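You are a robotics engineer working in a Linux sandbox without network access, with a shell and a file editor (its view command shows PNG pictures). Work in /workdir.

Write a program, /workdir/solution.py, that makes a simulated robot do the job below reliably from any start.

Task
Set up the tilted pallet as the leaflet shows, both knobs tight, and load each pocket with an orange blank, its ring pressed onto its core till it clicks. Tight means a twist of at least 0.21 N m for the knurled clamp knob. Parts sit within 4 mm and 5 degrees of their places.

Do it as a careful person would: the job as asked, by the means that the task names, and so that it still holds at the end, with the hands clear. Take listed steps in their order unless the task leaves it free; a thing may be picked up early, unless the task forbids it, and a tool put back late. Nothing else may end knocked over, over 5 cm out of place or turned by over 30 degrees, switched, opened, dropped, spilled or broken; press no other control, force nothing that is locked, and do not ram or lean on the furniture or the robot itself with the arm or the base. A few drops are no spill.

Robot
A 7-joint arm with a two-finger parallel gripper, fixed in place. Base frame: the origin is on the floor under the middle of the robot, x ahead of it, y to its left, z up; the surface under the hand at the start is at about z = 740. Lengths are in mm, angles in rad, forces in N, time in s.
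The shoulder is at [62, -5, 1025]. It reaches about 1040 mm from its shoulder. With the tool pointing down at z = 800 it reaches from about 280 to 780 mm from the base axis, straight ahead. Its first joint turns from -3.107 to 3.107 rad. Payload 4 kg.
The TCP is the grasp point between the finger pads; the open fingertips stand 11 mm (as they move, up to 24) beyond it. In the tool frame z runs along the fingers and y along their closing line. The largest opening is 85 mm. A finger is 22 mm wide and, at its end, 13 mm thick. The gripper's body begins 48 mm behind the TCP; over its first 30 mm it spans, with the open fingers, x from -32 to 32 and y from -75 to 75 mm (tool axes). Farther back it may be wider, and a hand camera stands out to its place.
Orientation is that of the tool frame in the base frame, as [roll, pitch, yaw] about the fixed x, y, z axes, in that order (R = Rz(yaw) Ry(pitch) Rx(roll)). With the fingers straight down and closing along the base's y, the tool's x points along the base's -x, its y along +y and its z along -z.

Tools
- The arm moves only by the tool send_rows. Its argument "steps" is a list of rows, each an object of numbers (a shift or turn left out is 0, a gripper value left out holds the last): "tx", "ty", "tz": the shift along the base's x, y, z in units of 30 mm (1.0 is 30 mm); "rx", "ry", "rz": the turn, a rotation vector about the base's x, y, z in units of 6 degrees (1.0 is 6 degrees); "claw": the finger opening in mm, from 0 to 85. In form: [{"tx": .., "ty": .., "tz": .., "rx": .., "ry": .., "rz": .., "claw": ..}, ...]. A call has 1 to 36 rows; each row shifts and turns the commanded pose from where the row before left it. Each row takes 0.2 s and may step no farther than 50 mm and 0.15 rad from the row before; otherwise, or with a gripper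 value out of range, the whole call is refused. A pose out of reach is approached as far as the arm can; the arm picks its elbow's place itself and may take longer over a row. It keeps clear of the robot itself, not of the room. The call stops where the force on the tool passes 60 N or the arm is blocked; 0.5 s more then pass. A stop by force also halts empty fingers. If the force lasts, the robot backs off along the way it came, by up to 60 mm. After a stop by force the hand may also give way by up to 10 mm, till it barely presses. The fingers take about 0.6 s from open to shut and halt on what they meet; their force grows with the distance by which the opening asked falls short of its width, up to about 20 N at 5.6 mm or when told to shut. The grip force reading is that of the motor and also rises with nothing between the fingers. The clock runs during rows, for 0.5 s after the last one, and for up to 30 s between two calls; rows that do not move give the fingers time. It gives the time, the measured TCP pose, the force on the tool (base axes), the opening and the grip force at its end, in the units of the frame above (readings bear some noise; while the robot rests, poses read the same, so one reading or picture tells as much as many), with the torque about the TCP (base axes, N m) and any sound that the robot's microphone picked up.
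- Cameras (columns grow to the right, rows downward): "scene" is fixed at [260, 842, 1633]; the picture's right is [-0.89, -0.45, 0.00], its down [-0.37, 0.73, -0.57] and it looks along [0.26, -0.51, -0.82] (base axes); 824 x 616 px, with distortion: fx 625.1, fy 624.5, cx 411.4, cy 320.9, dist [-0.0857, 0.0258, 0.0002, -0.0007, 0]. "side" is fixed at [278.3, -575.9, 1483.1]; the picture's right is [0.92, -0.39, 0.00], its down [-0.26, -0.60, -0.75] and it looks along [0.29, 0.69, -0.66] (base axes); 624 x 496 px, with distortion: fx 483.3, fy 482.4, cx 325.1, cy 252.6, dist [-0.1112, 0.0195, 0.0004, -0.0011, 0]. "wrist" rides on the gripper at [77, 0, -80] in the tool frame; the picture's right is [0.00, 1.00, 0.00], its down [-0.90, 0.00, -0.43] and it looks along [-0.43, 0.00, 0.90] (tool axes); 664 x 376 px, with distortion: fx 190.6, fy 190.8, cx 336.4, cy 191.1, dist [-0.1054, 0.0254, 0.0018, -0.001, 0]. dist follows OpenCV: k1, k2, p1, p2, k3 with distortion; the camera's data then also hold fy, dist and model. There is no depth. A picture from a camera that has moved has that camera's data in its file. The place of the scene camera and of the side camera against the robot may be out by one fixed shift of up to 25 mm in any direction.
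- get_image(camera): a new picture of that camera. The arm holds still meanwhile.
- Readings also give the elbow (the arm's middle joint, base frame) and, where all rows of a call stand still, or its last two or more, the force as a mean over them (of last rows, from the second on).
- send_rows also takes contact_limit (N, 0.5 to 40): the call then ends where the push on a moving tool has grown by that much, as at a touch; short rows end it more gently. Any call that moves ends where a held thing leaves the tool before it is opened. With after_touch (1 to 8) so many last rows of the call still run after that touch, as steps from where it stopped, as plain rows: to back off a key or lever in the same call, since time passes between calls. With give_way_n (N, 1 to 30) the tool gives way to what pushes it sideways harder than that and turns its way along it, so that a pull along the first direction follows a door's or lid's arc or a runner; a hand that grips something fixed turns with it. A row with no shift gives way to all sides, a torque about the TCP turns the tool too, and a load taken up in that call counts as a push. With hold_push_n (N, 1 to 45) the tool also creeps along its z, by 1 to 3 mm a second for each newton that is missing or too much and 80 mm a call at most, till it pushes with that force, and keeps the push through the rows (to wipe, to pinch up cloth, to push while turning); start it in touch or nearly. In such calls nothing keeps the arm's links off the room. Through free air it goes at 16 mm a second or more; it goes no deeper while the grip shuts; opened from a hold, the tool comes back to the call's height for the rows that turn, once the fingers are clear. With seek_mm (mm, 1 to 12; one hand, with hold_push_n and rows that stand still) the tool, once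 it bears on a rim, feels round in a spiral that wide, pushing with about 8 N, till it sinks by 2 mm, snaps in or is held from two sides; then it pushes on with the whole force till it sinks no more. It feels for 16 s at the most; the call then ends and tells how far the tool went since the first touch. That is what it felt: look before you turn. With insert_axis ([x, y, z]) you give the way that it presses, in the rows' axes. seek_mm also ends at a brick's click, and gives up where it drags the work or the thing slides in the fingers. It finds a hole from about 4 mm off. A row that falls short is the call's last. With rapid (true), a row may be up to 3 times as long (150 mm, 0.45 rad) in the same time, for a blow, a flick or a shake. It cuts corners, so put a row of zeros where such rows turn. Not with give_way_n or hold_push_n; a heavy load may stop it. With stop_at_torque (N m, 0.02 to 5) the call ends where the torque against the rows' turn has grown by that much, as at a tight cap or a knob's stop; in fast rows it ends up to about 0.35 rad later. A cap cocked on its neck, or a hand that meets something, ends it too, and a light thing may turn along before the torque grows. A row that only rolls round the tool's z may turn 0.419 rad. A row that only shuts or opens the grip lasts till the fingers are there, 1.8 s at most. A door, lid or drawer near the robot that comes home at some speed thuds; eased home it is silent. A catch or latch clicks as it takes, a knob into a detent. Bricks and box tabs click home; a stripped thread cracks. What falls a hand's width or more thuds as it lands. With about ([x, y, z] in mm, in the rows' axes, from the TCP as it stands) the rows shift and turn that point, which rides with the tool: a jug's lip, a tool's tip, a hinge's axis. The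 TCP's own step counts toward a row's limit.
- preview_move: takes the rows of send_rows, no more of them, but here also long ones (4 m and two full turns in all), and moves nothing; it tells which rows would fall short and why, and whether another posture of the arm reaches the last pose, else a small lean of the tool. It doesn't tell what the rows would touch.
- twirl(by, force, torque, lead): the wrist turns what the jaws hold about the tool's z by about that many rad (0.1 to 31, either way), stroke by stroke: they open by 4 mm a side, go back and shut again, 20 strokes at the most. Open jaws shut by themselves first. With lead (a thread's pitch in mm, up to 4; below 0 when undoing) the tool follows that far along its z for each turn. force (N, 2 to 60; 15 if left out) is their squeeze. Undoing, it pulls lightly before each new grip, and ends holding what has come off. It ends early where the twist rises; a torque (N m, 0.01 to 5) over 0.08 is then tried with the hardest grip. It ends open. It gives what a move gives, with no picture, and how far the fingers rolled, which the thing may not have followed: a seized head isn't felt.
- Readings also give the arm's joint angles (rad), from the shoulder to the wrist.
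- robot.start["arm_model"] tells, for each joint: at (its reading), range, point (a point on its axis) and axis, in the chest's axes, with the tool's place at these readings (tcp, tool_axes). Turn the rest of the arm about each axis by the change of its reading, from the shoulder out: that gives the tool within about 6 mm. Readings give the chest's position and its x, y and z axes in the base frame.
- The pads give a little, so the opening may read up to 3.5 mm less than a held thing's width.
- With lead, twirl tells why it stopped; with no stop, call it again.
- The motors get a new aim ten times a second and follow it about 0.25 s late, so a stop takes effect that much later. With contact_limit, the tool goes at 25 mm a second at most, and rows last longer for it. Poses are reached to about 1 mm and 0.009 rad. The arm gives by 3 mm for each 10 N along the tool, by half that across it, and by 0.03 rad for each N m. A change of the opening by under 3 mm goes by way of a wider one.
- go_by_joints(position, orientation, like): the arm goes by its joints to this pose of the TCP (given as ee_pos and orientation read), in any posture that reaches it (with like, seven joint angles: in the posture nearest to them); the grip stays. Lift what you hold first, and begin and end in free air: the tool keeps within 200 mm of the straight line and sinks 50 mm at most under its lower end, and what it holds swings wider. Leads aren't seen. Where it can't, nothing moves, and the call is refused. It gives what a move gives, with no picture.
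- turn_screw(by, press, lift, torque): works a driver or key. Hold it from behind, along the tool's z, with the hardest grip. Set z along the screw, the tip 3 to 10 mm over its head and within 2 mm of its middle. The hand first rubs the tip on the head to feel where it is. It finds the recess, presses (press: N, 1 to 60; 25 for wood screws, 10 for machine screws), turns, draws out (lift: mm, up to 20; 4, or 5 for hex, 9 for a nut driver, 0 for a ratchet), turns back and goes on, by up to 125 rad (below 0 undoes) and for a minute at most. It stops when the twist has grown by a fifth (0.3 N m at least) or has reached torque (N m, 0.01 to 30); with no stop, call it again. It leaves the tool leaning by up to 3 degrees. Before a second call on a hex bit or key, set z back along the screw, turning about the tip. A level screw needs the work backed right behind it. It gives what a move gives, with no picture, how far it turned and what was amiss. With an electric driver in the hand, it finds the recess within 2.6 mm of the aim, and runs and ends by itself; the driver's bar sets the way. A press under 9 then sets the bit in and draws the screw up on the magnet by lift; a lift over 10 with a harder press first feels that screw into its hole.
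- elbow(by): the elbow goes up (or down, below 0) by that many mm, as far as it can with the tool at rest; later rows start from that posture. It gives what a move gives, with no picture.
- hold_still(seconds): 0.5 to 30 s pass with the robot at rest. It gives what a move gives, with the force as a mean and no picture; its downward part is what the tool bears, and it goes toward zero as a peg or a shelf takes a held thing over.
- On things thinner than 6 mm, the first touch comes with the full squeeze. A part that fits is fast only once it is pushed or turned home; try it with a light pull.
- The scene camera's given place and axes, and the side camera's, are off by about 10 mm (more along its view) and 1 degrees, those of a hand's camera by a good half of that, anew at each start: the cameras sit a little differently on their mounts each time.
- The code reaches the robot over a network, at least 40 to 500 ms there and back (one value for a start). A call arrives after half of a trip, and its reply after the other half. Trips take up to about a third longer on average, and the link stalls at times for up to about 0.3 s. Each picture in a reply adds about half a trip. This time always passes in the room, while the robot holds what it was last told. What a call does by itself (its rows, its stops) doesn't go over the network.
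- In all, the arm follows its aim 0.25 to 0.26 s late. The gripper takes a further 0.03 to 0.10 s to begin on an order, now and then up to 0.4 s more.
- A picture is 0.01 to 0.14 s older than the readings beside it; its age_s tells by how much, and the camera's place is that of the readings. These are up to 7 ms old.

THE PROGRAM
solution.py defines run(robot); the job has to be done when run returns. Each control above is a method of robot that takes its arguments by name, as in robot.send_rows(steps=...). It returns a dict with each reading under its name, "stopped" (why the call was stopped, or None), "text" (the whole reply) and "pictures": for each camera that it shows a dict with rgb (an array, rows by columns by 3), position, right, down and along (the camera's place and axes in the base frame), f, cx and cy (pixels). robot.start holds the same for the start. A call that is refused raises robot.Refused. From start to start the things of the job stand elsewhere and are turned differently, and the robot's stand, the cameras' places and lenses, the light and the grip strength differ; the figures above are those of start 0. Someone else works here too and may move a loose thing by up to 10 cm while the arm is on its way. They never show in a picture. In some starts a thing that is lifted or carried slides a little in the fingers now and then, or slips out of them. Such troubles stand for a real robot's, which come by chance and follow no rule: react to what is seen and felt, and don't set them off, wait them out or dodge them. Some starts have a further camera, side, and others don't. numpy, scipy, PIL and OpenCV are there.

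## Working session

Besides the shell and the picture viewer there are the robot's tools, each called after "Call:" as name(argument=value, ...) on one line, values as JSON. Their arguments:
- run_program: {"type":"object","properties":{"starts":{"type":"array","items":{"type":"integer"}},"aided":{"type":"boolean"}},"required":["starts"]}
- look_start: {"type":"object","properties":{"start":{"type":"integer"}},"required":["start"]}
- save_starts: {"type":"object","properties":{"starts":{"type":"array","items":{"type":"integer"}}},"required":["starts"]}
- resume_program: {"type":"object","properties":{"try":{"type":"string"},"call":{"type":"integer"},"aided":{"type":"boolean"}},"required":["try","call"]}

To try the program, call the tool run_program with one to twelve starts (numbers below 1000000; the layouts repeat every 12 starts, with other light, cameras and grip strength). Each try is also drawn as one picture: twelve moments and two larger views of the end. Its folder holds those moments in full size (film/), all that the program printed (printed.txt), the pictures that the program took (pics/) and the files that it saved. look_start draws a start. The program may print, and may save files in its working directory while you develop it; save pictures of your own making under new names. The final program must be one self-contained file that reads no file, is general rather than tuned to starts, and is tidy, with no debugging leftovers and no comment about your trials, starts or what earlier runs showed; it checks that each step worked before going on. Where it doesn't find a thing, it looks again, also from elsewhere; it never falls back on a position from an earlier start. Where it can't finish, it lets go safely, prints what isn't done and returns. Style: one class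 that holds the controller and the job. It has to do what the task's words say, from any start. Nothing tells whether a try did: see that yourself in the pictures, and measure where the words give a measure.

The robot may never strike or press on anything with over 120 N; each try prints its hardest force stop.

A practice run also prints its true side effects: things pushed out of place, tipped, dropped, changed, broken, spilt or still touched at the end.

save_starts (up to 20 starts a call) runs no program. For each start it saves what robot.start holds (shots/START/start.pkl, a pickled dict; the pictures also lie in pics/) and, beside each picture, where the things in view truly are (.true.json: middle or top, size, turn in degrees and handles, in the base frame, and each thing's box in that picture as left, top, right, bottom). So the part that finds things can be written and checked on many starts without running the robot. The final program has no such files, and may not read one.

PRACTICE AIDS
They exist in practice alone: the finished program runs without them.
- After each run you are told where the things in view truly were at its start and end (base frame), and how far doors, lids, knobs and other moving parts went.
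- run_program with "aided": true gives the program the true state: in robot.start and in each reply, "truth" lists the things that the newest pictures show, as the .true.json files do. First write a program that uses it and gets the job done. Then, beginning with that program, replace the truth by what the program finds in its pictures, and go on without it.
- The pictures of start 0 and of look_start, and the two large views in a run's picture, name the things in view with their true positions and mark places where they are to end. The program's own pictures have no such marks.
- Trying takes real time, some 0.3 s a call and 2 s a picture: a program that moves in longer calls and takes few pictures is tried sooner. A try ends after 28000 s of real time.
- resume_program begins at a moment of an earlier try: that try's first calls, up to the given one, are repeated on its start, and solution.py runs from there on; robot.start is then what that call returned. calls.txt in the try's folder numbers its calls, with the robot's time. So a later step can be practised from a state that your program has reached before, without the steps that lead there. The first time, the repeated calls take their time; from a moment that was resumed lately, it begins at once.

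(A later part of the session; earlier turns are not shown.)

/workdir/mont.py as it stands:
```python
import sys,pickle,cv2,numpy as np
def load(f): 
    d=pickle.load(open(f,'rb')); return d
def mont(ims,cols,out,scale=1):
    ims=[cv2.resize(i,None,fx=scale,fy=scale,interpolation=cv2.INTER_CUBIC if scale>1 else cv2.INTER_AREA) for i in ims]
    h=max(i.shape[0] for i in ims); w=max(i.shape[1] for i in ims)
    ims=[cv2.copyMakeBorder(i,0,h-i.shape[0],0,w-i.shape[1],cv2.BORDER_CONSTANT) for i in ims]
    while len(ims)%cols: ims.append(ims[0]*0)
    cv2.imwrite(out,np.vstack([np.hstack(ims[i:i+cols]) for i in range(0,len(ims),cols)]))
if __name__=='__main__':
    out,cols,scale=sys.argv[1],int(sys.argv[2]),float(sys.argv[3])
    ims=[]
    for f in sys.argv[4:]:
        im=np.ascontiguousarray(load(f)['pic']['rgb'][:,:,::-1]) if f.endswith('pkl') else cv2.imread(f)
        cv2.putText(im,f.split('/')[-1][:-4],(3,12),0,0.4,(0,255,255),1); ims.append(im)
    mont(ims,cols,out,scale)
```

View /workdir/v/m.png

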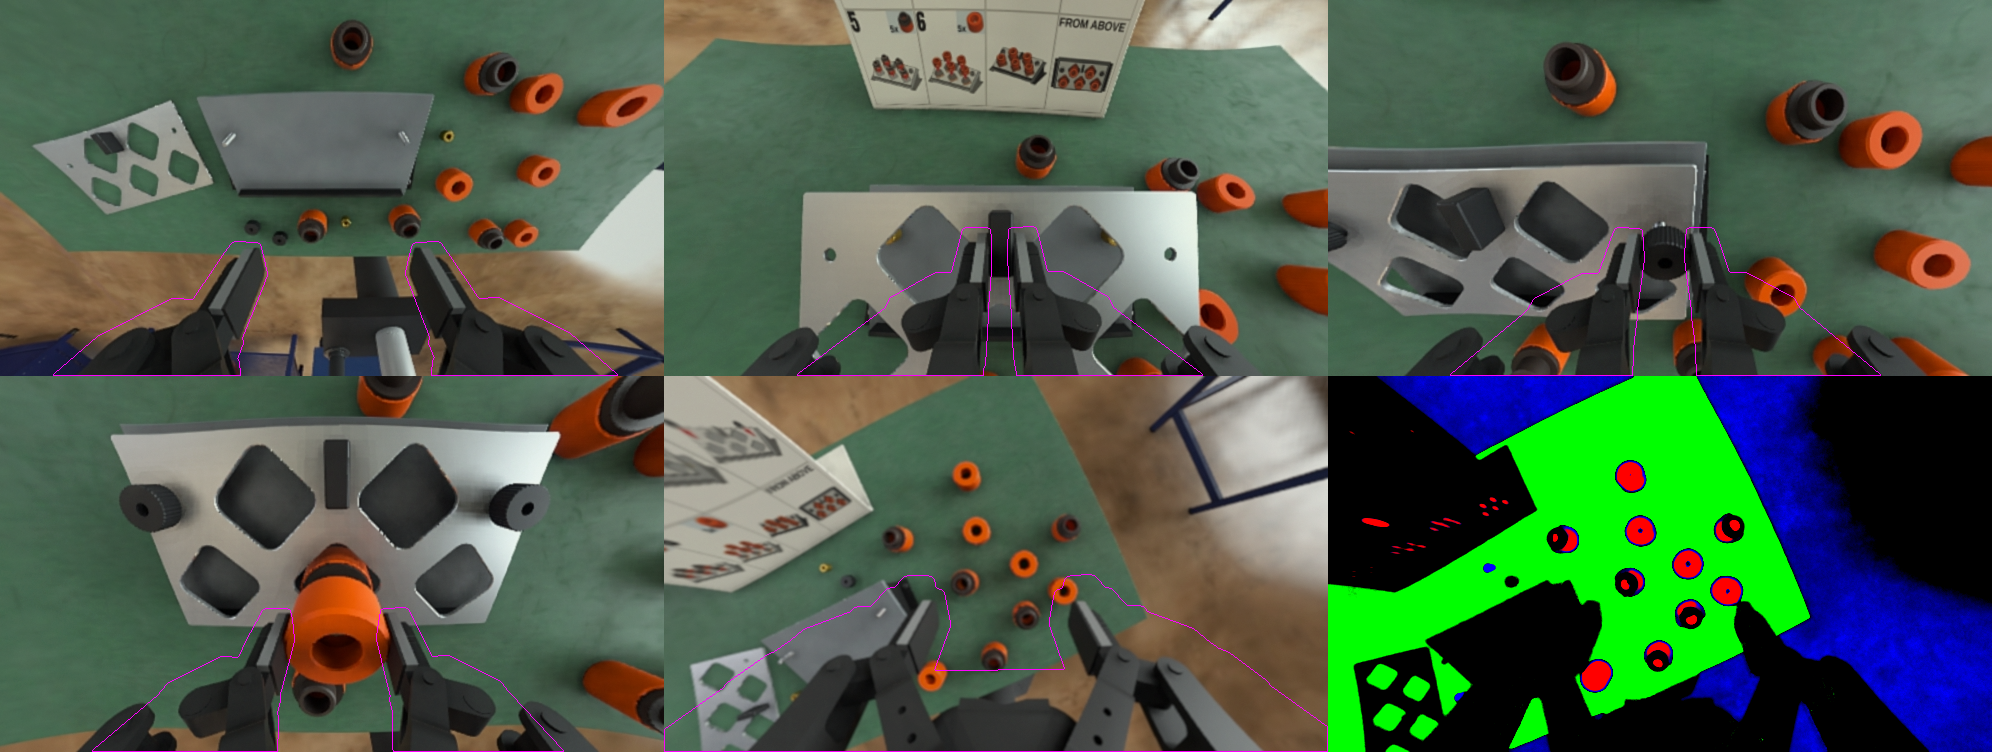

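```bash
cd /workdir && ls && cat src/a_head.py
```

```text
__pycache__
crop.py
devlib.py
mont.py
p0.pkl
pics
runs
shots
solution.py
src
start0
t1.py
t2.py
t3.py
t4.py
v
vis.py
"""Sets up the tilted pallet and loads its five pockets, in the leaflet's order.

Spacers, pocket plate, clamp knobs, cored blanks, rings. Lengths are in mm, angles in rad.
A pose is a pair (origin, axes). The pallet's frame lies in the middle of its top face,
x along the studs, y up the slope and z along the normal; the plate's frame is like it.
"""
from types import SimpleNamespace

import cv2
import numpy as np
from scipy.spatial.transform import Rotation

DEG = np.pi / 180
UP = np.array([0.0, 0.0, 1.0])
TOOL_DOWN = np.diag([1.0, -1.0, -1.0])
TABLE_COLOUR = np.array([70.0, 100.0, 78.0], np.float32)

# The arm: shoulder to wrist at most and at least, and wrist to TCP.
REACH, NEAREST, HAND_LENGTH = 722.0, 270.0, 309.5

# The pallet and what goes on it.
PALLET_HALF, PALLET_MIDDLE, PALLET_TILT = (155.0, 88.0), 42.0, 17.5 * DEG
FLANGE_HALF = (173.0, 78.0)
STUDS, STUD_TOP, THREAD_PITCH = ((-122.5, 33.0), (122.5, 33.0)), 28.8, 1.25
PLATE_HALF, PLATE_THICK, PLATE_SEAT = (145.0, 78.0), 3.0, 16.0
HANDLE_Y, HANDLE_HALF, HANDLE_TOP = 47.0, (7.0, 17.0), 28.0
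POCKETS, POCKET_SIDE = ((-50.0, 33.0), (50.0, 33.0), (-100.0, -33.0), (0.0, -33.0), (100.0, -33.0)), 57.5
LEAFLET_HALF, LEAFLET_TOP, LEAFLET_LEAN, LEAFLET_DEPTH = 210.0, 265.0, 27 * DEG, 193.0
SHOULDER_TOP = 37.0
KNOB_TWIST = 0.30

# Round parts: radius, height, width where gripped, lowest point of the fingertips, how many.
KINDS = {
    "spacer": SimpleNamespace(radius=9.0, height=16.0, width=18.0, tips=3.0, count=2),
    "knob": SimpleNamespace(radius=15.0, height=20.0, width=30.0, tips=4.5, count=2),
    "core": SimpleNamespace(radius=27.5, height=52.0, width=36.0, tips=39.0, count=5),
    "ring": SimpleNamespace(radius=27.5, height=32.0, width=55.0, tips=7.0, count=5),
}


# ---------------------------------------------------------------- geometry

def turn(x, y=None, z=None):
    """The rotation matrix of a rotation vector."""
    return cv2.Rodrigues(np.array(x if y is None else (x, y, z), float))[0]


def turn_between(first, second):
    """The rotation vector, in base axes, that takes the first axes to the second."""
    return Rotation.from_matrix(second @ first.T).as_rotvec()


def swing(first, second):
    """The shortest rotation vector that takes one unit vector to another."""
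    axis = np.cross(first, second)
    size = np.linalg.norm(axis)
    return axis * np.arctan2(size, first @ second) / max(size, 1e-9)


def wrap(angle):
    return (angle + np.pi) % (2 * np.pi) - np.pi


def compose(outer, inner):
    return outer[0] + outer[1] @ inner[0], outer[1] @ inner[1]


def invert(pose):
    return -pose[0] @ pose[1], pose[1].T


def place(pose, points):
    return pose[0] + np.asarray(points, float) @ pose[1].T


def local(pose, points):
    return (np.asarray(points, float) - pose[0]) @ pose[1]


def shifted(pose, step):
    return pose[0] + step, pose[1]


def tool_axes(yaw, lean=0.0):
    """Fingers down, the camera's side toward yaw, the tips leaning to that side."""
    return turn(0, 0, yaw) @ turn(0, -lean, 0) @ TOOL_DOWN


def lattice(xs, ys, zs):
    return np.stack(np.meshgrid(xs, ys, zs), -1).reshape(-1, 3).astype(float)


def fingertip(opening):
    """How far the fingertips stand beyond the TCP."""
    return np.sqrt(57.15 ** 2 - (opening / 2 - 5.3) ** 2) - 32.7


def hand_blocks(opening):
    """Point clouds of the hand's convex blocks, in the tool frame."""
    half, tip = opening / 2, fingertip(opening)
    blocks = []
    for side in (-1, 1):
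        blocks.append(lattice((-11, -4, 4, 11), side * (half + np.array([0, 13])), tip - np.array([0, 9, 18, 28, 38])))
        blocks.append(np.vstack([lattice((-14, 0, 14), side * (half + np.array([0, 10, 20])), [tip - 36]),
                                 lattice((-14, 0, 14), side * (half + np.array([0, 16, 33])), [tip - 48, tip - 57])]))
        blocks.append(np.vstack([lattice((-20, 0, 20), side * (half + np.array([1, 14])), [tip - 41]),
                                 lattice((-20, 0, 20), side * np.array([7, 22]), [-78])]))
        blocks.append(np.vstack([lattice((-14, 0, 14), side * (half + np.array([18, 33])), [tip - 52]),
                                 lattice((-14, 0, 14), side * np.array([45, 70]), [-57 - 0.3 * opening, -90])]))
    blocks.append(lattice((-30, -15, 0, 15, 30), (-38, -19, 0, 19, 38), (-64, -90)))
    return blocks


def hand_points(opening):
    """Points on the hand, its cameras and the wrist, in the tool frame."""
    around = np.arange(10) * np.pi / 5
    wrist = [np.c_[48 * np.cos(around), 48 * np.sin(around), np.full(10, z)] for z in (-140, -220, -310)]
    return np.vstack(hand_blocks(opening) + wrist + [
        lattice((-32, 32), np.linspace(-75, 75, 7), [-52]),
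        lattice((55, 80, 108), (-26, 0, 26), (-62, -112)),
        lattice([-68], (-22, 22), (-95, -135)),
        lattice([85], (-48, 0, 48), (-155, -195))])


def box_distance(points, low, high):
    """Signed distance of points from an upright box."""
    outside = np.maximum(np.asarray(low) - points, points - np.asarray(high))
    return np.linalg.norm(np.maximum(outside, 0), axis=-1) + np.minimum(outside.max(-1), 0)


def post_distance(points, radius, height):
    """Signed distance of points from a cylinder that stands on the origin."""
    across = np.hypot(points[..., 0], points[..., 1]) - radius
    above = points[..., 2] - height
    return np.where((across > 0) & (above > 0), np.hypot(across, above), np.maximum(across, above))


# ---------------------------------------------------------------- outlines

def circle(radius, count=40, middle=(0.0, 0.0), hole=False):
    angles = (np.arange(count) + 0.5) * 2 * np.pi / count
    normals = np.c_[np.cos(angles), np.sin(angles)]
    return middle + radius * normals, -normals if hole else normals


def rectangle(half, spacing=7.0, margin=5.0, middle=(0.0, 0.0), angle=0.0, hole=False):
    points, normals = [], []
    for k in range(4):
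        normal = np.array([np.cos(angle + k * np.pi / 2), np.sin(angle + k * np.pi / 2)])
        length = half[1 - k % 2] - margin
        along = np.linspace(-length, length, int(2 * length / spacing) + 1)
        points.append(middle + normal * half[k % 2] + along[:, None] * [-normal[1], normal[0]])
        normals.append(np.tile(-normal if hole else normal, (len(along), 1)))
    return np.vstack(points), np.vstack(normals)


def wall(outline, foot, top, test, faces="both"):
    """Edge samples of an upright wall. Where the wall faces the camera its foot is
    the edge, elsewhere its top; faces = "near" or "far" keeps only one of these."""
    return SimpleNamespace(points=outline[0], normals=outline[1], foot=foot, top=top, test=test, faces=faces)


def pallet_walls():
    return [wall(rectangle(PALLET_HALF), -6.5, -1.0, "slab")]


def plate_walls(test):
    outlines = [rectangle(PLATE_HALF)] + [
        rectangle((POCKET_SIDE / 2,) * 2, 5.0, 12.0, middle, np.pi / 4, hole=True) for middle in POCKETS]
    return [wall(outline, 0.5, PLATE_THICK - 0.7, test) for outline in outlines]


def part_walls(kind):
    """The outline of a round part that stands on the table."""
    if kind == "core":
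        return [wall(circle(27.5), 1.0, 30.0, "table", "near"), wall(circle(18.0), 37.0, 51.0, "table", "far"),
                wall(circle(26.0), 31.0, 36.0, "table", "far")]
    size = KINDS[kind]
    return [wall(circle(size.radius), 0.7, size.height - 0.9, "table")]


# ---------------------------------------------------------------- pictures

def project(view, points, camera=None):
    """Pixels of base-frame points."""
    seen = local(camera or view.camera, points)
    depth = np.maximum(seen[..., 2], 1.0)
    x, y = np.clip(seen[..., 0] / depth, -4, 4), np.clip(seen[..., 1] / depth, -4, 4)
    k1, k2, p1, p2, k3 = view.dist
    square = x * x + y * y
    gain = 1 + square * (k1 + square * (k2 + square * k3))
    column = x * gain + 2 * p1 * x * y + p2 * (square + 2 * x * x)
    row = y * gain + p1 * (square + 2 * y * y) + 2 * p2 * x * y
    pixels = np.stack([column, row], -1) * view.focal + view.centre
    return np.where((seen[..., 2] > 1.0)[..., None], pixels, -1e4)


def sample(image, pixels, border=0):
    pixels = pixels.astype(np.float32)
    return cv2.remap(image, pixels[..., 0], pixels[..., 1], cv2.INTER_LINEAR, borderValue=border)


def colour_classes(image):
    """Shares of table green, orange, brass and grey in each pixel of a balanced picture."""
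    red, green, blue = image[..., 0], image[..., 1], image[..., 2]
    table = np.clip(((green - np.maximum(red, blue)) / (green + 12) - 0.04) / 0.08, 0, 1)
    orange = np.clip((red / (green + 6) - 1.45) / 0.3, 0, 1)
    brass = np.clip(((np.minimum(red, green) - blue) / (green + 12) - 0.18) / 0.14, 0, 1) * (1 - orange) * (1 - table)
    return np.stack([table, orange, brass, np.clip(1 - table - orange - brass, 0, 1)], -1)


GREEN, ORANGE, BRASS, GREY = range(4)


def make_view(picture, tool, opening):
    """A picture with its camera, scaled so that the table always has the same colour."""
    image = picture["rgb"].astype(np.float32)
    some = image[::3, ::3].reshape(-1, 3)
    table = some[some[:, 1] - np.maximum(some[:, 0], some[:, 2]) > 0.08 * (some[:, 1] + 12)]
    if len(table) > 300:
        image *= TABLE_COLOUR / np.median(table, 0)
    left, _, right = np.linalg.svd(np.stack([picture["right"], picture["down"], picture["along"]], 1))
    given = (np.array(picture["position"], float), left @ right)
    return SimpleNamespace(
        image=image, classes=colour_classes(image), given=given, camera=given, tool=tool, opening=opening,
        focal=np.array([picture["f"], picture.get("fy", picture["f"])]),
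        centre=np.array([picture["cx"], picture["cy"]]), dist=picture.get("dist", np.zeros(5)), hand=None)


def cover(view, clouds, margin):
    """The pixels that convex point clouds cover, widened by a margin."""
    mask = np.zeros(view.image.shape[:2], np.uint8)
    for cloud in clouds:
        pixels = project(view, cloud)
        pixels = np.clip(pixels[pixels[:, 0] > -9e3], -3000, 3000)
        if len(pixels) > 2:
            cv2.fillConvexPoly(mask, cv2.convexHull(np.round(pixels).astype(np.int32)), 1)
    return cv2.dilate(mask, cv2.getStructuringElement(cv2.MORPH_ELLIPSE, (2 * margin + 1,) * 2)) > 0


def edge_passes(test, inner, outer):
    """Whether the colours on both sides of an edge are those that the test names."""
    first, second = colour_classes(inner), colour_classes(outer)
    darker = outer.mean(-1) / (inner.mean(-1) + 1)
    on_table = (second[..., GREEN] > 0.55) & (first[..., GREEN] < 0.35)
    if test == "table":
        return on_table
    if test == "slab":
        return (first[..., GREY] > 0.6) & (on_table | (darker < 0.5) & (second[..., GREY] > 0.5))
    if test == "metal":
        return (first[..., GREY] > 0.5) & (inner.mean(-1) > 60)
    if test == "orange":
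        return (first[..., ORANGE] > 0.6) & (second[..., ORANGE] < 0.4)
    if test == "brass":
        return (first[..., BRASS] + first[..., ORANGE] > 0.55) & (second[..., BRASS] < 0.4)
    if test == "bore":
        return darker < 0.8
    return np.ones(darker.shape, bool)


def find_edges(view, pose, walls, reach, hidden):
    """Looks across each edge sample for the edge, within reach pixels.

    Gives the samples (part frame), the pixels found, the normals there, and how many were in sight."""
    eye = local(pose, view.camera[0])[:2]
    found, in_sight = [], 0
    for w in walls:
        near = ((eye - w.points) * w.normals).sum(1) > 0
        keep = {"both": np.ones_like(near), "near": near, "far": ~near}[w.faces]
        points = np.c_[w.points, np.where(near, w.foot, w.top)][keep]
        normals = np.c_[w.normals, np.zeros(len(near))][keep]
        pixels = project(view, place(pose, points))
        along = project(view, place(pose, points + 0.3 * np.cross(UP, normals))) - pixels
        along /= np.linalg.norm(along, axis=1, keepdims=True) + 1e-9
        across = along[:, ::-1] * [1, -1]
        across *= np.sign(((project(view, place(pose, points + 0.3 * normals)) - pixels) * across).sum(1))[:, None]
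        inside = ((pixels > 4) & (pixels < np.array(hidden.shape[::-1]) - 5)).all(1)
        inside[inside] = ~hidden[pixels[inside, 1].astype(int), pixels[inside, 0].astype(int)]
        if not inside.any():
            continue
        points, pixels, along, across = points[inside], pixels[inside], along[inside], across[inside]
        in_sight += len(points)
        offsets = np.arange(-reach - 3, reach + 3.01, 0.5)
        line = pixels[:, None] + offsets[:, None] * across[:, None]
        colours = sum(sample(view.image, line + k * along[:, None]) for k in (-0.8, 0, 0.8)) / 3
        slope = colours[:, 6:-4] - colours[:, 4:-6]
        grey = slope.mean(-1)
        strength = np.sqrt(grey ** 2 + 6 * ((slope - grey[..., None]) ** 2).sum(-1))
        offsets = offsets[5:-5]
        peak = np.zeros(strength.shape, bool)
        peak[:, 1:-1] = (strength[:, 1:-1] >= strength[:, :-2]) & (strength[:, 1:-1] > strength[:, 2:])
        merit = np.sqrt(strength) * (peak & (strength > 4) & edge_passes(w.test, colours[:, :-10], colours[:, 10:]))
        merit = merit * np.exp(-0.5 * (offsets / (0.8 * reach)) ** 2)
        rows = np.flatnonzero(merit.max(1) > 0)
        best = merit[rows].argmax(1)
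        before, at, after = (strength[rows, best + k] for k in (-1, 0, 1))
        offset = offsets[best] + 0.25 * (before - after) / np.minimum(before - 2 * at + after, -1e-3)
        found.append((points[rows], pixels[rows] + offset[:, None] * across[rows], across[rows]))
    if not found:
        return np.zeros((0, 3)), np.zeros((0, 2)), np.zeros((0, 2)), 0
    return (*(np.vstack(column) for column in zip(*found)), in_sight)


def fit_edges(views, models, spread, reaches, hidden=None, mount=None):
    """Fits outlines to the edges in the views by robust least squares.

    models: pairs of a function (values -> pose) and walls. The values start at 0 and spread tells
    how far each may stray. mount (values -> pose) also fits where the camera sits on the hand."""
    spread = np.array(spread, float)
    values = np.zeros(len(spread))
    hidden = hidden or [view.hand for view in views]
    for reach in reaches:
        if mount:
            for view in views:
                view.camera = compose(view.given, mount(values))
        edges = [[find_edges(view, pose_of(values), walls, reach, mask) for pose_of, walls in models]
                 for view, mask in zip(views, hidden)]

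        def misses(trial):
            poses = [pose_of(trial) for pose_of, _ in models]
            out = []
            for view, seen in zip(views, edges):
                camera = compose(view.given, mount(trial)) if mount else view.camera
                for pose, (points, pixels, normals, _) in zip(poses, seen):
                    out.append(((project(view, place(pose, points), camera) - pixels) * normals).sum(1))
            return np.concatenate(out)

        miss = misses(values)
        slopes = np.stack([(misses(values + step) - miss) * 1e3 for step in np.diag(spread * 1e-3)], 1)
        step = np.zeros(len(spread))
        for scale in np.geomspace(reach / 2, max(reach / 7, 0.3), 6):
            weights = 1 / (1 + ((miss + slopes @ step) / scale) ** 2) / (3 * scale) ** 2
            normal = slopes.T @ (weights[:, None] * slopes) + np.eye(len(spread))
            step = -np.linalg.solve(normal, slopes.T @ (weights * miss) + values / spread)
        values = values + step * spread
    in_sight = sum(edge[3] for seen in edges for edge in seen)
    close = int((np.abs(misses(values)) < 0.9).sum())
    return SimpleNamespace(values=values, pose=models[0][0](values), count=close, share=close / max(in_sight, 1),
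                           error=np.sqrt(np.diag(np.linalg.inv(normal))) * spread)


def top_view(views, masks, grid, height):
    """The colour classes on a level grid, summed over the views where they are not hidden."""
    points = np.concatenate([grid, np.full(grid.shape[:2] + (1,), height, np.float32)], -1)
    total = np.zeros(grid.shape[:2] + (4,), np.float32)
    for view, mask in zip(views, masks):
        total += sample(view.classes * ~mask[..., None], project(view, points))
    return total / np.maximum(total.sum(-1, keepdims=True), 1)


def level_grid(middle, half, cell):
    ticks = np.arange(-half, half + cell / 2, cell, dtype=np.float32)
    return np.stack(np.meshgrid(middle[0] + ticks, middle[1] + ticks), -1).astype(np.float32)


def shares(classes, stencil):
    """Shares of the colour classes under a stencil at each cell, and the part of it that was seen."""
    sums = np.maximum(cv2.filter2D(classes, -1, (stencil / stencil.sum()).astype(np.float32),
                                   borderType=cv2.BORDER_CONSTANT), 0)
    seen = sums.sum(-1)
    return sums / np.maximum(seen, 0.05)[..., None], seen


def annulus(inner, outer, cell):
    radii = np.linalg.norm(level_grid((0, 0), cell * np.ceil(outer / cell), cell), axis=-1)
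    return np.clip((outer - radii) / cell + 0.5, 0, 1) * np.clip((radii - inner) / cell + 0.5 + (inner == 0), 0, 1)


def match_shape(value, grid, shape, half, yaws):
    """Where, and at which yaw, a shape's weights agree best with a map of values."""
    cell = float(grid[0, 1, 0] - grid[0, 0, 0])
    cells = level_grid((0, 0), cell * np.ceil(half / cell), cell)
    best = (-np.inf, None, None)
    for yaw in yaws:
        weights = shape(*np.moveaxis(cells @ turn(0, 0, yaw)[:2, :2], -1, 0)).astype(np.float32)
        weights = np.where(weights > 0, weights / weights[weights > 0].sum(), weights / -weights[weights < 0].sum())
        score = cv2.filter2D(value, -1, weights / 2, borderType=cv2.BORDER_CONSTANT)
        at = np.unravel_index(score.argmax(), score.shape)
        if score[at] > best[0]:
            best = (float(score[at]), grid[at].astype(float), yaw)
    return best


def pallet_shape(x, y):
    return np.where((abs(x) < 150) & (abs(y) < 78), 1.0, -1.0 * (((abs(x) > 178) | (abs(y) > 96)) & (abs(x) < 205) & (abs(y) < 125)))


def plate_shape(x, y):
    pocket = np.min([abs(x - px) + abs(y - py) for px, py in POCKETS], 0) < POCKET_SIDE * 0.7
    inside = (abs(x) < PLATE_HALF[0]) & (abs(y) < PLATE_HALF[1])
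    return np.where(inside, np.where(pocket, -1.0, 1.0), -0.6 * ((abs(x) < 163) & (abs(y) < 96)))


def leaflet_shape(x, y):
    """The leaflet's foot line runs along x, with its face on the side of +y."""
    face = (abs(x) < LEAFLET_HALF - 15) & (y > 0) & (y < 40)
    return np.where(face, 1.0, -1.0 * ((abs(x) < LEAFLET_HALF + 30) & (y > -35) & ((y < 0) | (y < 12) & (abs(x) > LEAFLET_HALF))))
```

```bash
cd /workdir && cat t4.py && cat devlib.py && cat solution.py && ls runs
```

```text
import sys,pickle,time
exec(open('src/a_head.py').read())
from mont import mont
def loadv(f,h=None):
    d=pickle.load(open(f,'rb')); l=d['last']
    v=make_view(d['pic'],(np.array(l['ee_pos']),Rotation.from_euler('xyz',l['orientation']).as_matrix()),l['grip_width'])
    if h is not None: v.camera=compose(v.given,(h[:3],turn(h[3:6])))
    v.hand=cover(v,[place(v.tool,b) for b in hand_blocks(v.opening)],3)
    v.truth=d['truth']
    return v
def show(v,mask=None,pts=None,s=1):
    im=np.clip(v.image[:,:,::-1],0,255).astype(np.uint8).copy()
    im=cv2.resize(im,None,fx=s,fy=s,interpolation=cv2.INTER_CUBIC)
    if mask is not None:
        cs,_=cv2.findContours(cv2.resize(mask.astype(np.uint8),None,fx=s,fy=s),cv2.RETR_LIST,cv2.CHAIN_APPROX_NONE); cv2.drawContours(im,cs,-1,(255,0,255),1)
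    if pts is not None:
        for p in project(v,pts):
            if abs(p).max()<2000: cv2.circle(im,(int(((p[0]+.5)*s-.5)*16),int(((p[1]+.5)*s-.5)*16)),12,(0,255,255),-1,cv2.LINE_AA,4)
    return im
H0=np.array([-0.34,-7.46,9.38,0.0055,0.0036,0.0016])
if __name__=='__main__':
    ims=[]
    for f in ['003_start0/a1','007_start0/d0','007_start0/e3','007_start0/i2']:
        v=loadv(f'runs/{f}.pkl',H0); ims.append(show(v,v.hand))
    for s in (12,13,14,15,16,17):
        t=time.time()
        V=[loadv(f'runs/008_start{s}/s{i}.pkl') for i in range(3)]
        for v in V: v.hand=cover(v,[place(v.tool,b+[dx,dy,dz]) for b in hand_blocks(85) for dx,dy,dz in ((10,0,8),(6,8,0),(6,-8,0),(-8,0,0))],6)
        grid=level_grid((350,150),800,6.0)
        for sub in ([0],[1],[2],[0,1,2]):
            W=[V[i] for i in sub]
            c=top_view(W,[v.hand for v in W],grid,782)
            hull=cv2.convexHull(cv2.findNonZero(cv2.erode((c[...,GREEN]>0.6).astype(np.uint8),np.ones((3,3)))))
            on=cv2.fillConvexPoly(np.zeros(c.shape[:2],np.uint8),hull,1)
            val=(2*c[...,GREY]-c.sum(-1))*on
            sc,xy,yaw=match_shape(val,grid,pallet_shape,240,np.arange(-180,0,6)*DEG)
            print(s,sub,round(sc,2),xy,round(yaw/DEG),end=' | ')
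        print(round(time.time()-t,1))
    ims.append(show(V[0],V[0].hand)); ims.append((V[0].classes[...,[2,0,1]]*255).astype(np.uint8))
    mont(ims,3,'v/m.png')
import numpy as np, pickle, time
from scipy.spatial.transform import Rotation as Rot
def down(yaw_deg, lean_deg=0, lean_dir_deg=0):
    """tool down; camera side (tool x) toward yaw; tool z leaning toward lean_dir"""
    y=np.radians(yaw_deg); d=np.radians(lean_dir_deg)
    R=Rot.from_euler('z',y).as_matrix()@np.diag([1.,-1,-1])
    ax=np.array([np.sin(d),-np.cos(d),0])
    return Rot.from_rotvec(ax*np.radians(lean_deg)).as_matrix()@R
class Dev:
    def __init__(s,robot):
        s.r=robot; s.last=robot.start; s.n=0; s.claw=85
    @property
    def p(s): return np.array(s.last['ee_pos'])
    @property
    def R(s): return Rot.from_euler('xyz',s.last['orientation']).as_matrix()
    def rows(s,dp,dr,n,claw=None):
        out=[]
        for i in range(n):
            r=dict(tx=dp[0]/n/30,ty=dp[1]/n/30,tz=dp[2]/n/30,rx=np.degrees(dr[0])/n/6,ry=np.degrees(dr[1])/n/6,rz=np.degrees(dr[2])/n/6)
            if claw is not None: r['claw']=claw
            out.append({k:float(v) for k,v in r.items()})
        return out
    def go(s,p,R=None,claw=None,step=40,**kw):
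        R=s.R if R is None else R
        dp=np.array(p)-s.p; dr=Rot.from_matrix(R@s.R.T).as_rotvec()
        n=int(max(1,np.ceil(np.linalg.norm(dp)/step),np.ceil(np.linalg.norm(dr)/0.13)))
        t=time.time()
        s.last=s.r.send_rows(steps=s.rows(dp,dr,n,claw),**kw)
        print('go',np.round(p,1),'err',np.round(s.p-p,1),np.round(Rot.from_matrix(R@s.R.T).as_rotvec(),3),s.last['stopped'],s.last['joint angles'],'t',s.last['time'],'real %.1f'%(time.time()-t),list(s.last.get('pictures',{})))
        return s.last
    def snap(s,name,cam='wrist'):
        t=time.time()
        r=s.r.get_image(camera=cam)
        pickle.dump(dict(pic=r['pictures'][cam],last={k:v for k,v in s.last.items() if k!='pictures'},truth=r.get('truth')),open(f'{name}.pkl','wb'))
        if s.n==0: print(r.keys(), r['text'], time.time()-t)
        s.n+=1
        return r['pictures'][cam]

def rv(v): return Rot.from_rotvec(v).as_matrix()
class Dev2(Dev):
    """tracks the commanded pose"""
    def __init__(s,robot):
        super().__init__(robot); s.sync()
    def sync(s): s.cp,s.cR=s.p,s.R
    def rep(s,tag,extra=False):
        l=s.last
        print(tag,'p',np.round(s.p,1),'err',np.round(s.p-s.cp,1),np.round(Rot.from_matrix(s.R@s.cR.T).as_rotvec(),3),'F',l['wrist_force'],l['torque'],'w',l['grip_width'],l['gripper_force'],l['stopped'],'t',l['time'])
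        known=('time','ee_pos','orient','wrist_f','torque','grip','joint','elbow','chest')
        for line in l['text'].split('\n'):
            if not line.startswith(known): print('    |',line)
    def to(s,p,R=None,claw=None,step=40,tag='to',hold=0,**kw):
        R=s.cR if R is None else R
        dp=np.array(p)-s.cp; dr=Rot.from_matrix(R@s.cR.T).as_rotvec()
        n=int(max(1,np.ceil(np.linalg.norm(dp)/step),np.ceil(np.linalg.norm(dr)/0.13)))
        s.last=s.r.send_rows(steps=s.rows(dp,dr,n,claw)+[{}]*hold,**kw)
        s.cp,s.cR=np.array(p,float),R
        s.rep(tag)
        if s.last['stopped'] or 'hold_push_n' in kw: s.sync()
        return s.last
    def by(s,d,**kw): return s.to(s.cp+np.array(d),**kw)
    def grip(s,w,n=4): 
        s.last=s.r.send_rows(steps=[dict(claw=w)]*n); s.rep('grip')
    def joints(s,p,R,like):
        s.last=s.r.go_by_joints(position=list(map(float,p)),orientation=list(Rot.from_matrix(R).as_euler('xyz')),like=like); s.cp,s.cR=np.array(p,float),R; s.rep('joints')
OP=np.array([649.9,198.92,781.85]); RP=rv([0,0,-1.5713])@rv([0.3053,0,0])
RT=RP@np.array([[0,1,0],[1,0,0],[0,0,-1.]])
def pal(x,y,z): return OP+RP@np.array([x,y,z],float)
def loc(p): return np.round((np.array(p)-OP)@RP,1)
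N=RP[:,2]
def ext(w): return 10.7+57.15*(np.sqrt(1-((w/2-5.3)/57.15)**2)-0.759)
class Dev3(Dev2):
    quiet=False
    def rep(s,tag,extra=False):
        if tag in('to','grip') and not s.last['stopped']: return
        l=s.last
        print(tag,'loc',loc(s.p),'F',np.round(np.array(l['wrist_force'])@RP,1),l['torque'],'w',l['grip_width'],l['gripper_force'],'t',l['time'])
        known=('time','ee_pos','orient','wrist_f','torque','grip','joint','elbow','chest')
        for line in l['text'].split('\n'):
            if not line.startswith(known): print('    |',line[:90])
    def exact(s,p,R=None,tol=0.6,**kw):
        R=s.cR if R is None else R
        s.to(p,R,**kw)
        for i in range(6):
            e=s.p-p; a=Rot.from_matrix(s.R@R.T).as_rotvec()
            if np.linalg.norm(e)<tol and np.linalg.norm(a)<0.006: break
            s.cp=s.cp+0.8*e; s.cR=rv(0.8*a)@s.cR
            s.to(p,R)
        print('exact',i,np.round(s.p-p,1),np.round(Rot.from_matrix(s.R@R.T).as_rotvec(),3))
    def seek(s,f=8,mm=4):
        s.by([0,0,0],hold=4,hold_push_n=f,seek_mm=mm,insert_axis=list(-N),tag='seek')
def spacer(d,xy,yaw,sx):
    d.to([*xy,880],down(yaw),claw=36); d.exact(np.array([*xy,768])); d.grip(0); d.by([0,0,110])
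    d.to(pal(sx,33,100),RT); d.exact(pal(sx,33,28+29+3),RT); d.to(pal(sx,33,24),step=1.5,contact_limit=3,tag='sp')
    if loc(d.p)[2]>31: d.seek()
    d.grip(30); d.to(pal(sx,33,100),RT)
def plate(d):
    yaw=-75.4; Rq=rv([0,0,np.radians(yaw)]); oq=np.array([624.75,566.25,740])
    Rg=down(yaw+90,28,yaw+90); h=oq+Rq@[0,45,12]
    d.to(h-Rg[:,2]*(24+90),Rg,claw=34); d.exact(h-Rg[:,2]*24); d.grip(0)
    t=(d.p-oq)@Rq; t[0]=0; R=RP@Rq.T@d.R; print('t',t)
    d.by([0,0,130],step=20)
    at=lambda z: pal(*(t+[0,0,z]))
    d.to(at(80),R); d.snap('d0')
    d.exact(at(32),R); d.snap('d1')
    d.to(at(10),step=1.5,contact_limit=4,tag='pl'); print(loc(d.p)-t); d.snap('d2')
    if (loc(d.p)-t)[2]>19: d.seek(); print(loc(d.p)-t); d.snap('d3')
    d.grip(30); d.to(at(100),R); d.snap('d4')
import sys,os
sys.path.insert(0,'/workdir')
from devlib import *
def run(robot):
    d=Dev2(robot); d.rep=lambda *a,**k:None; d.n=1
    for i,az in enumerate((20,-25,65)):
        a=np.radians(az); p=np.array([60+540*np.cos(a),540*np.sin(a),1060]); R=down(az,25,az)
        if i==0:
            q=d.p; q[2]=1100; d.to(q); d.joints(p+[0,0,40],R,[a,0.2,0,1.5,0,1.0,0])
        if i==2: d.to([60+540*np.cos(.35),540*np.sin(.35),1060],down(20,25,20))
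        d.to(p,R,hold=1); d.snap(f's{i}')
    print(d.last['joint angles'])
002_start6
003_start0
004_start0
005_start0
006_start0
007_start0
008_start12
008_start13
008_start14
008_start15
008_start16
008_start17
```

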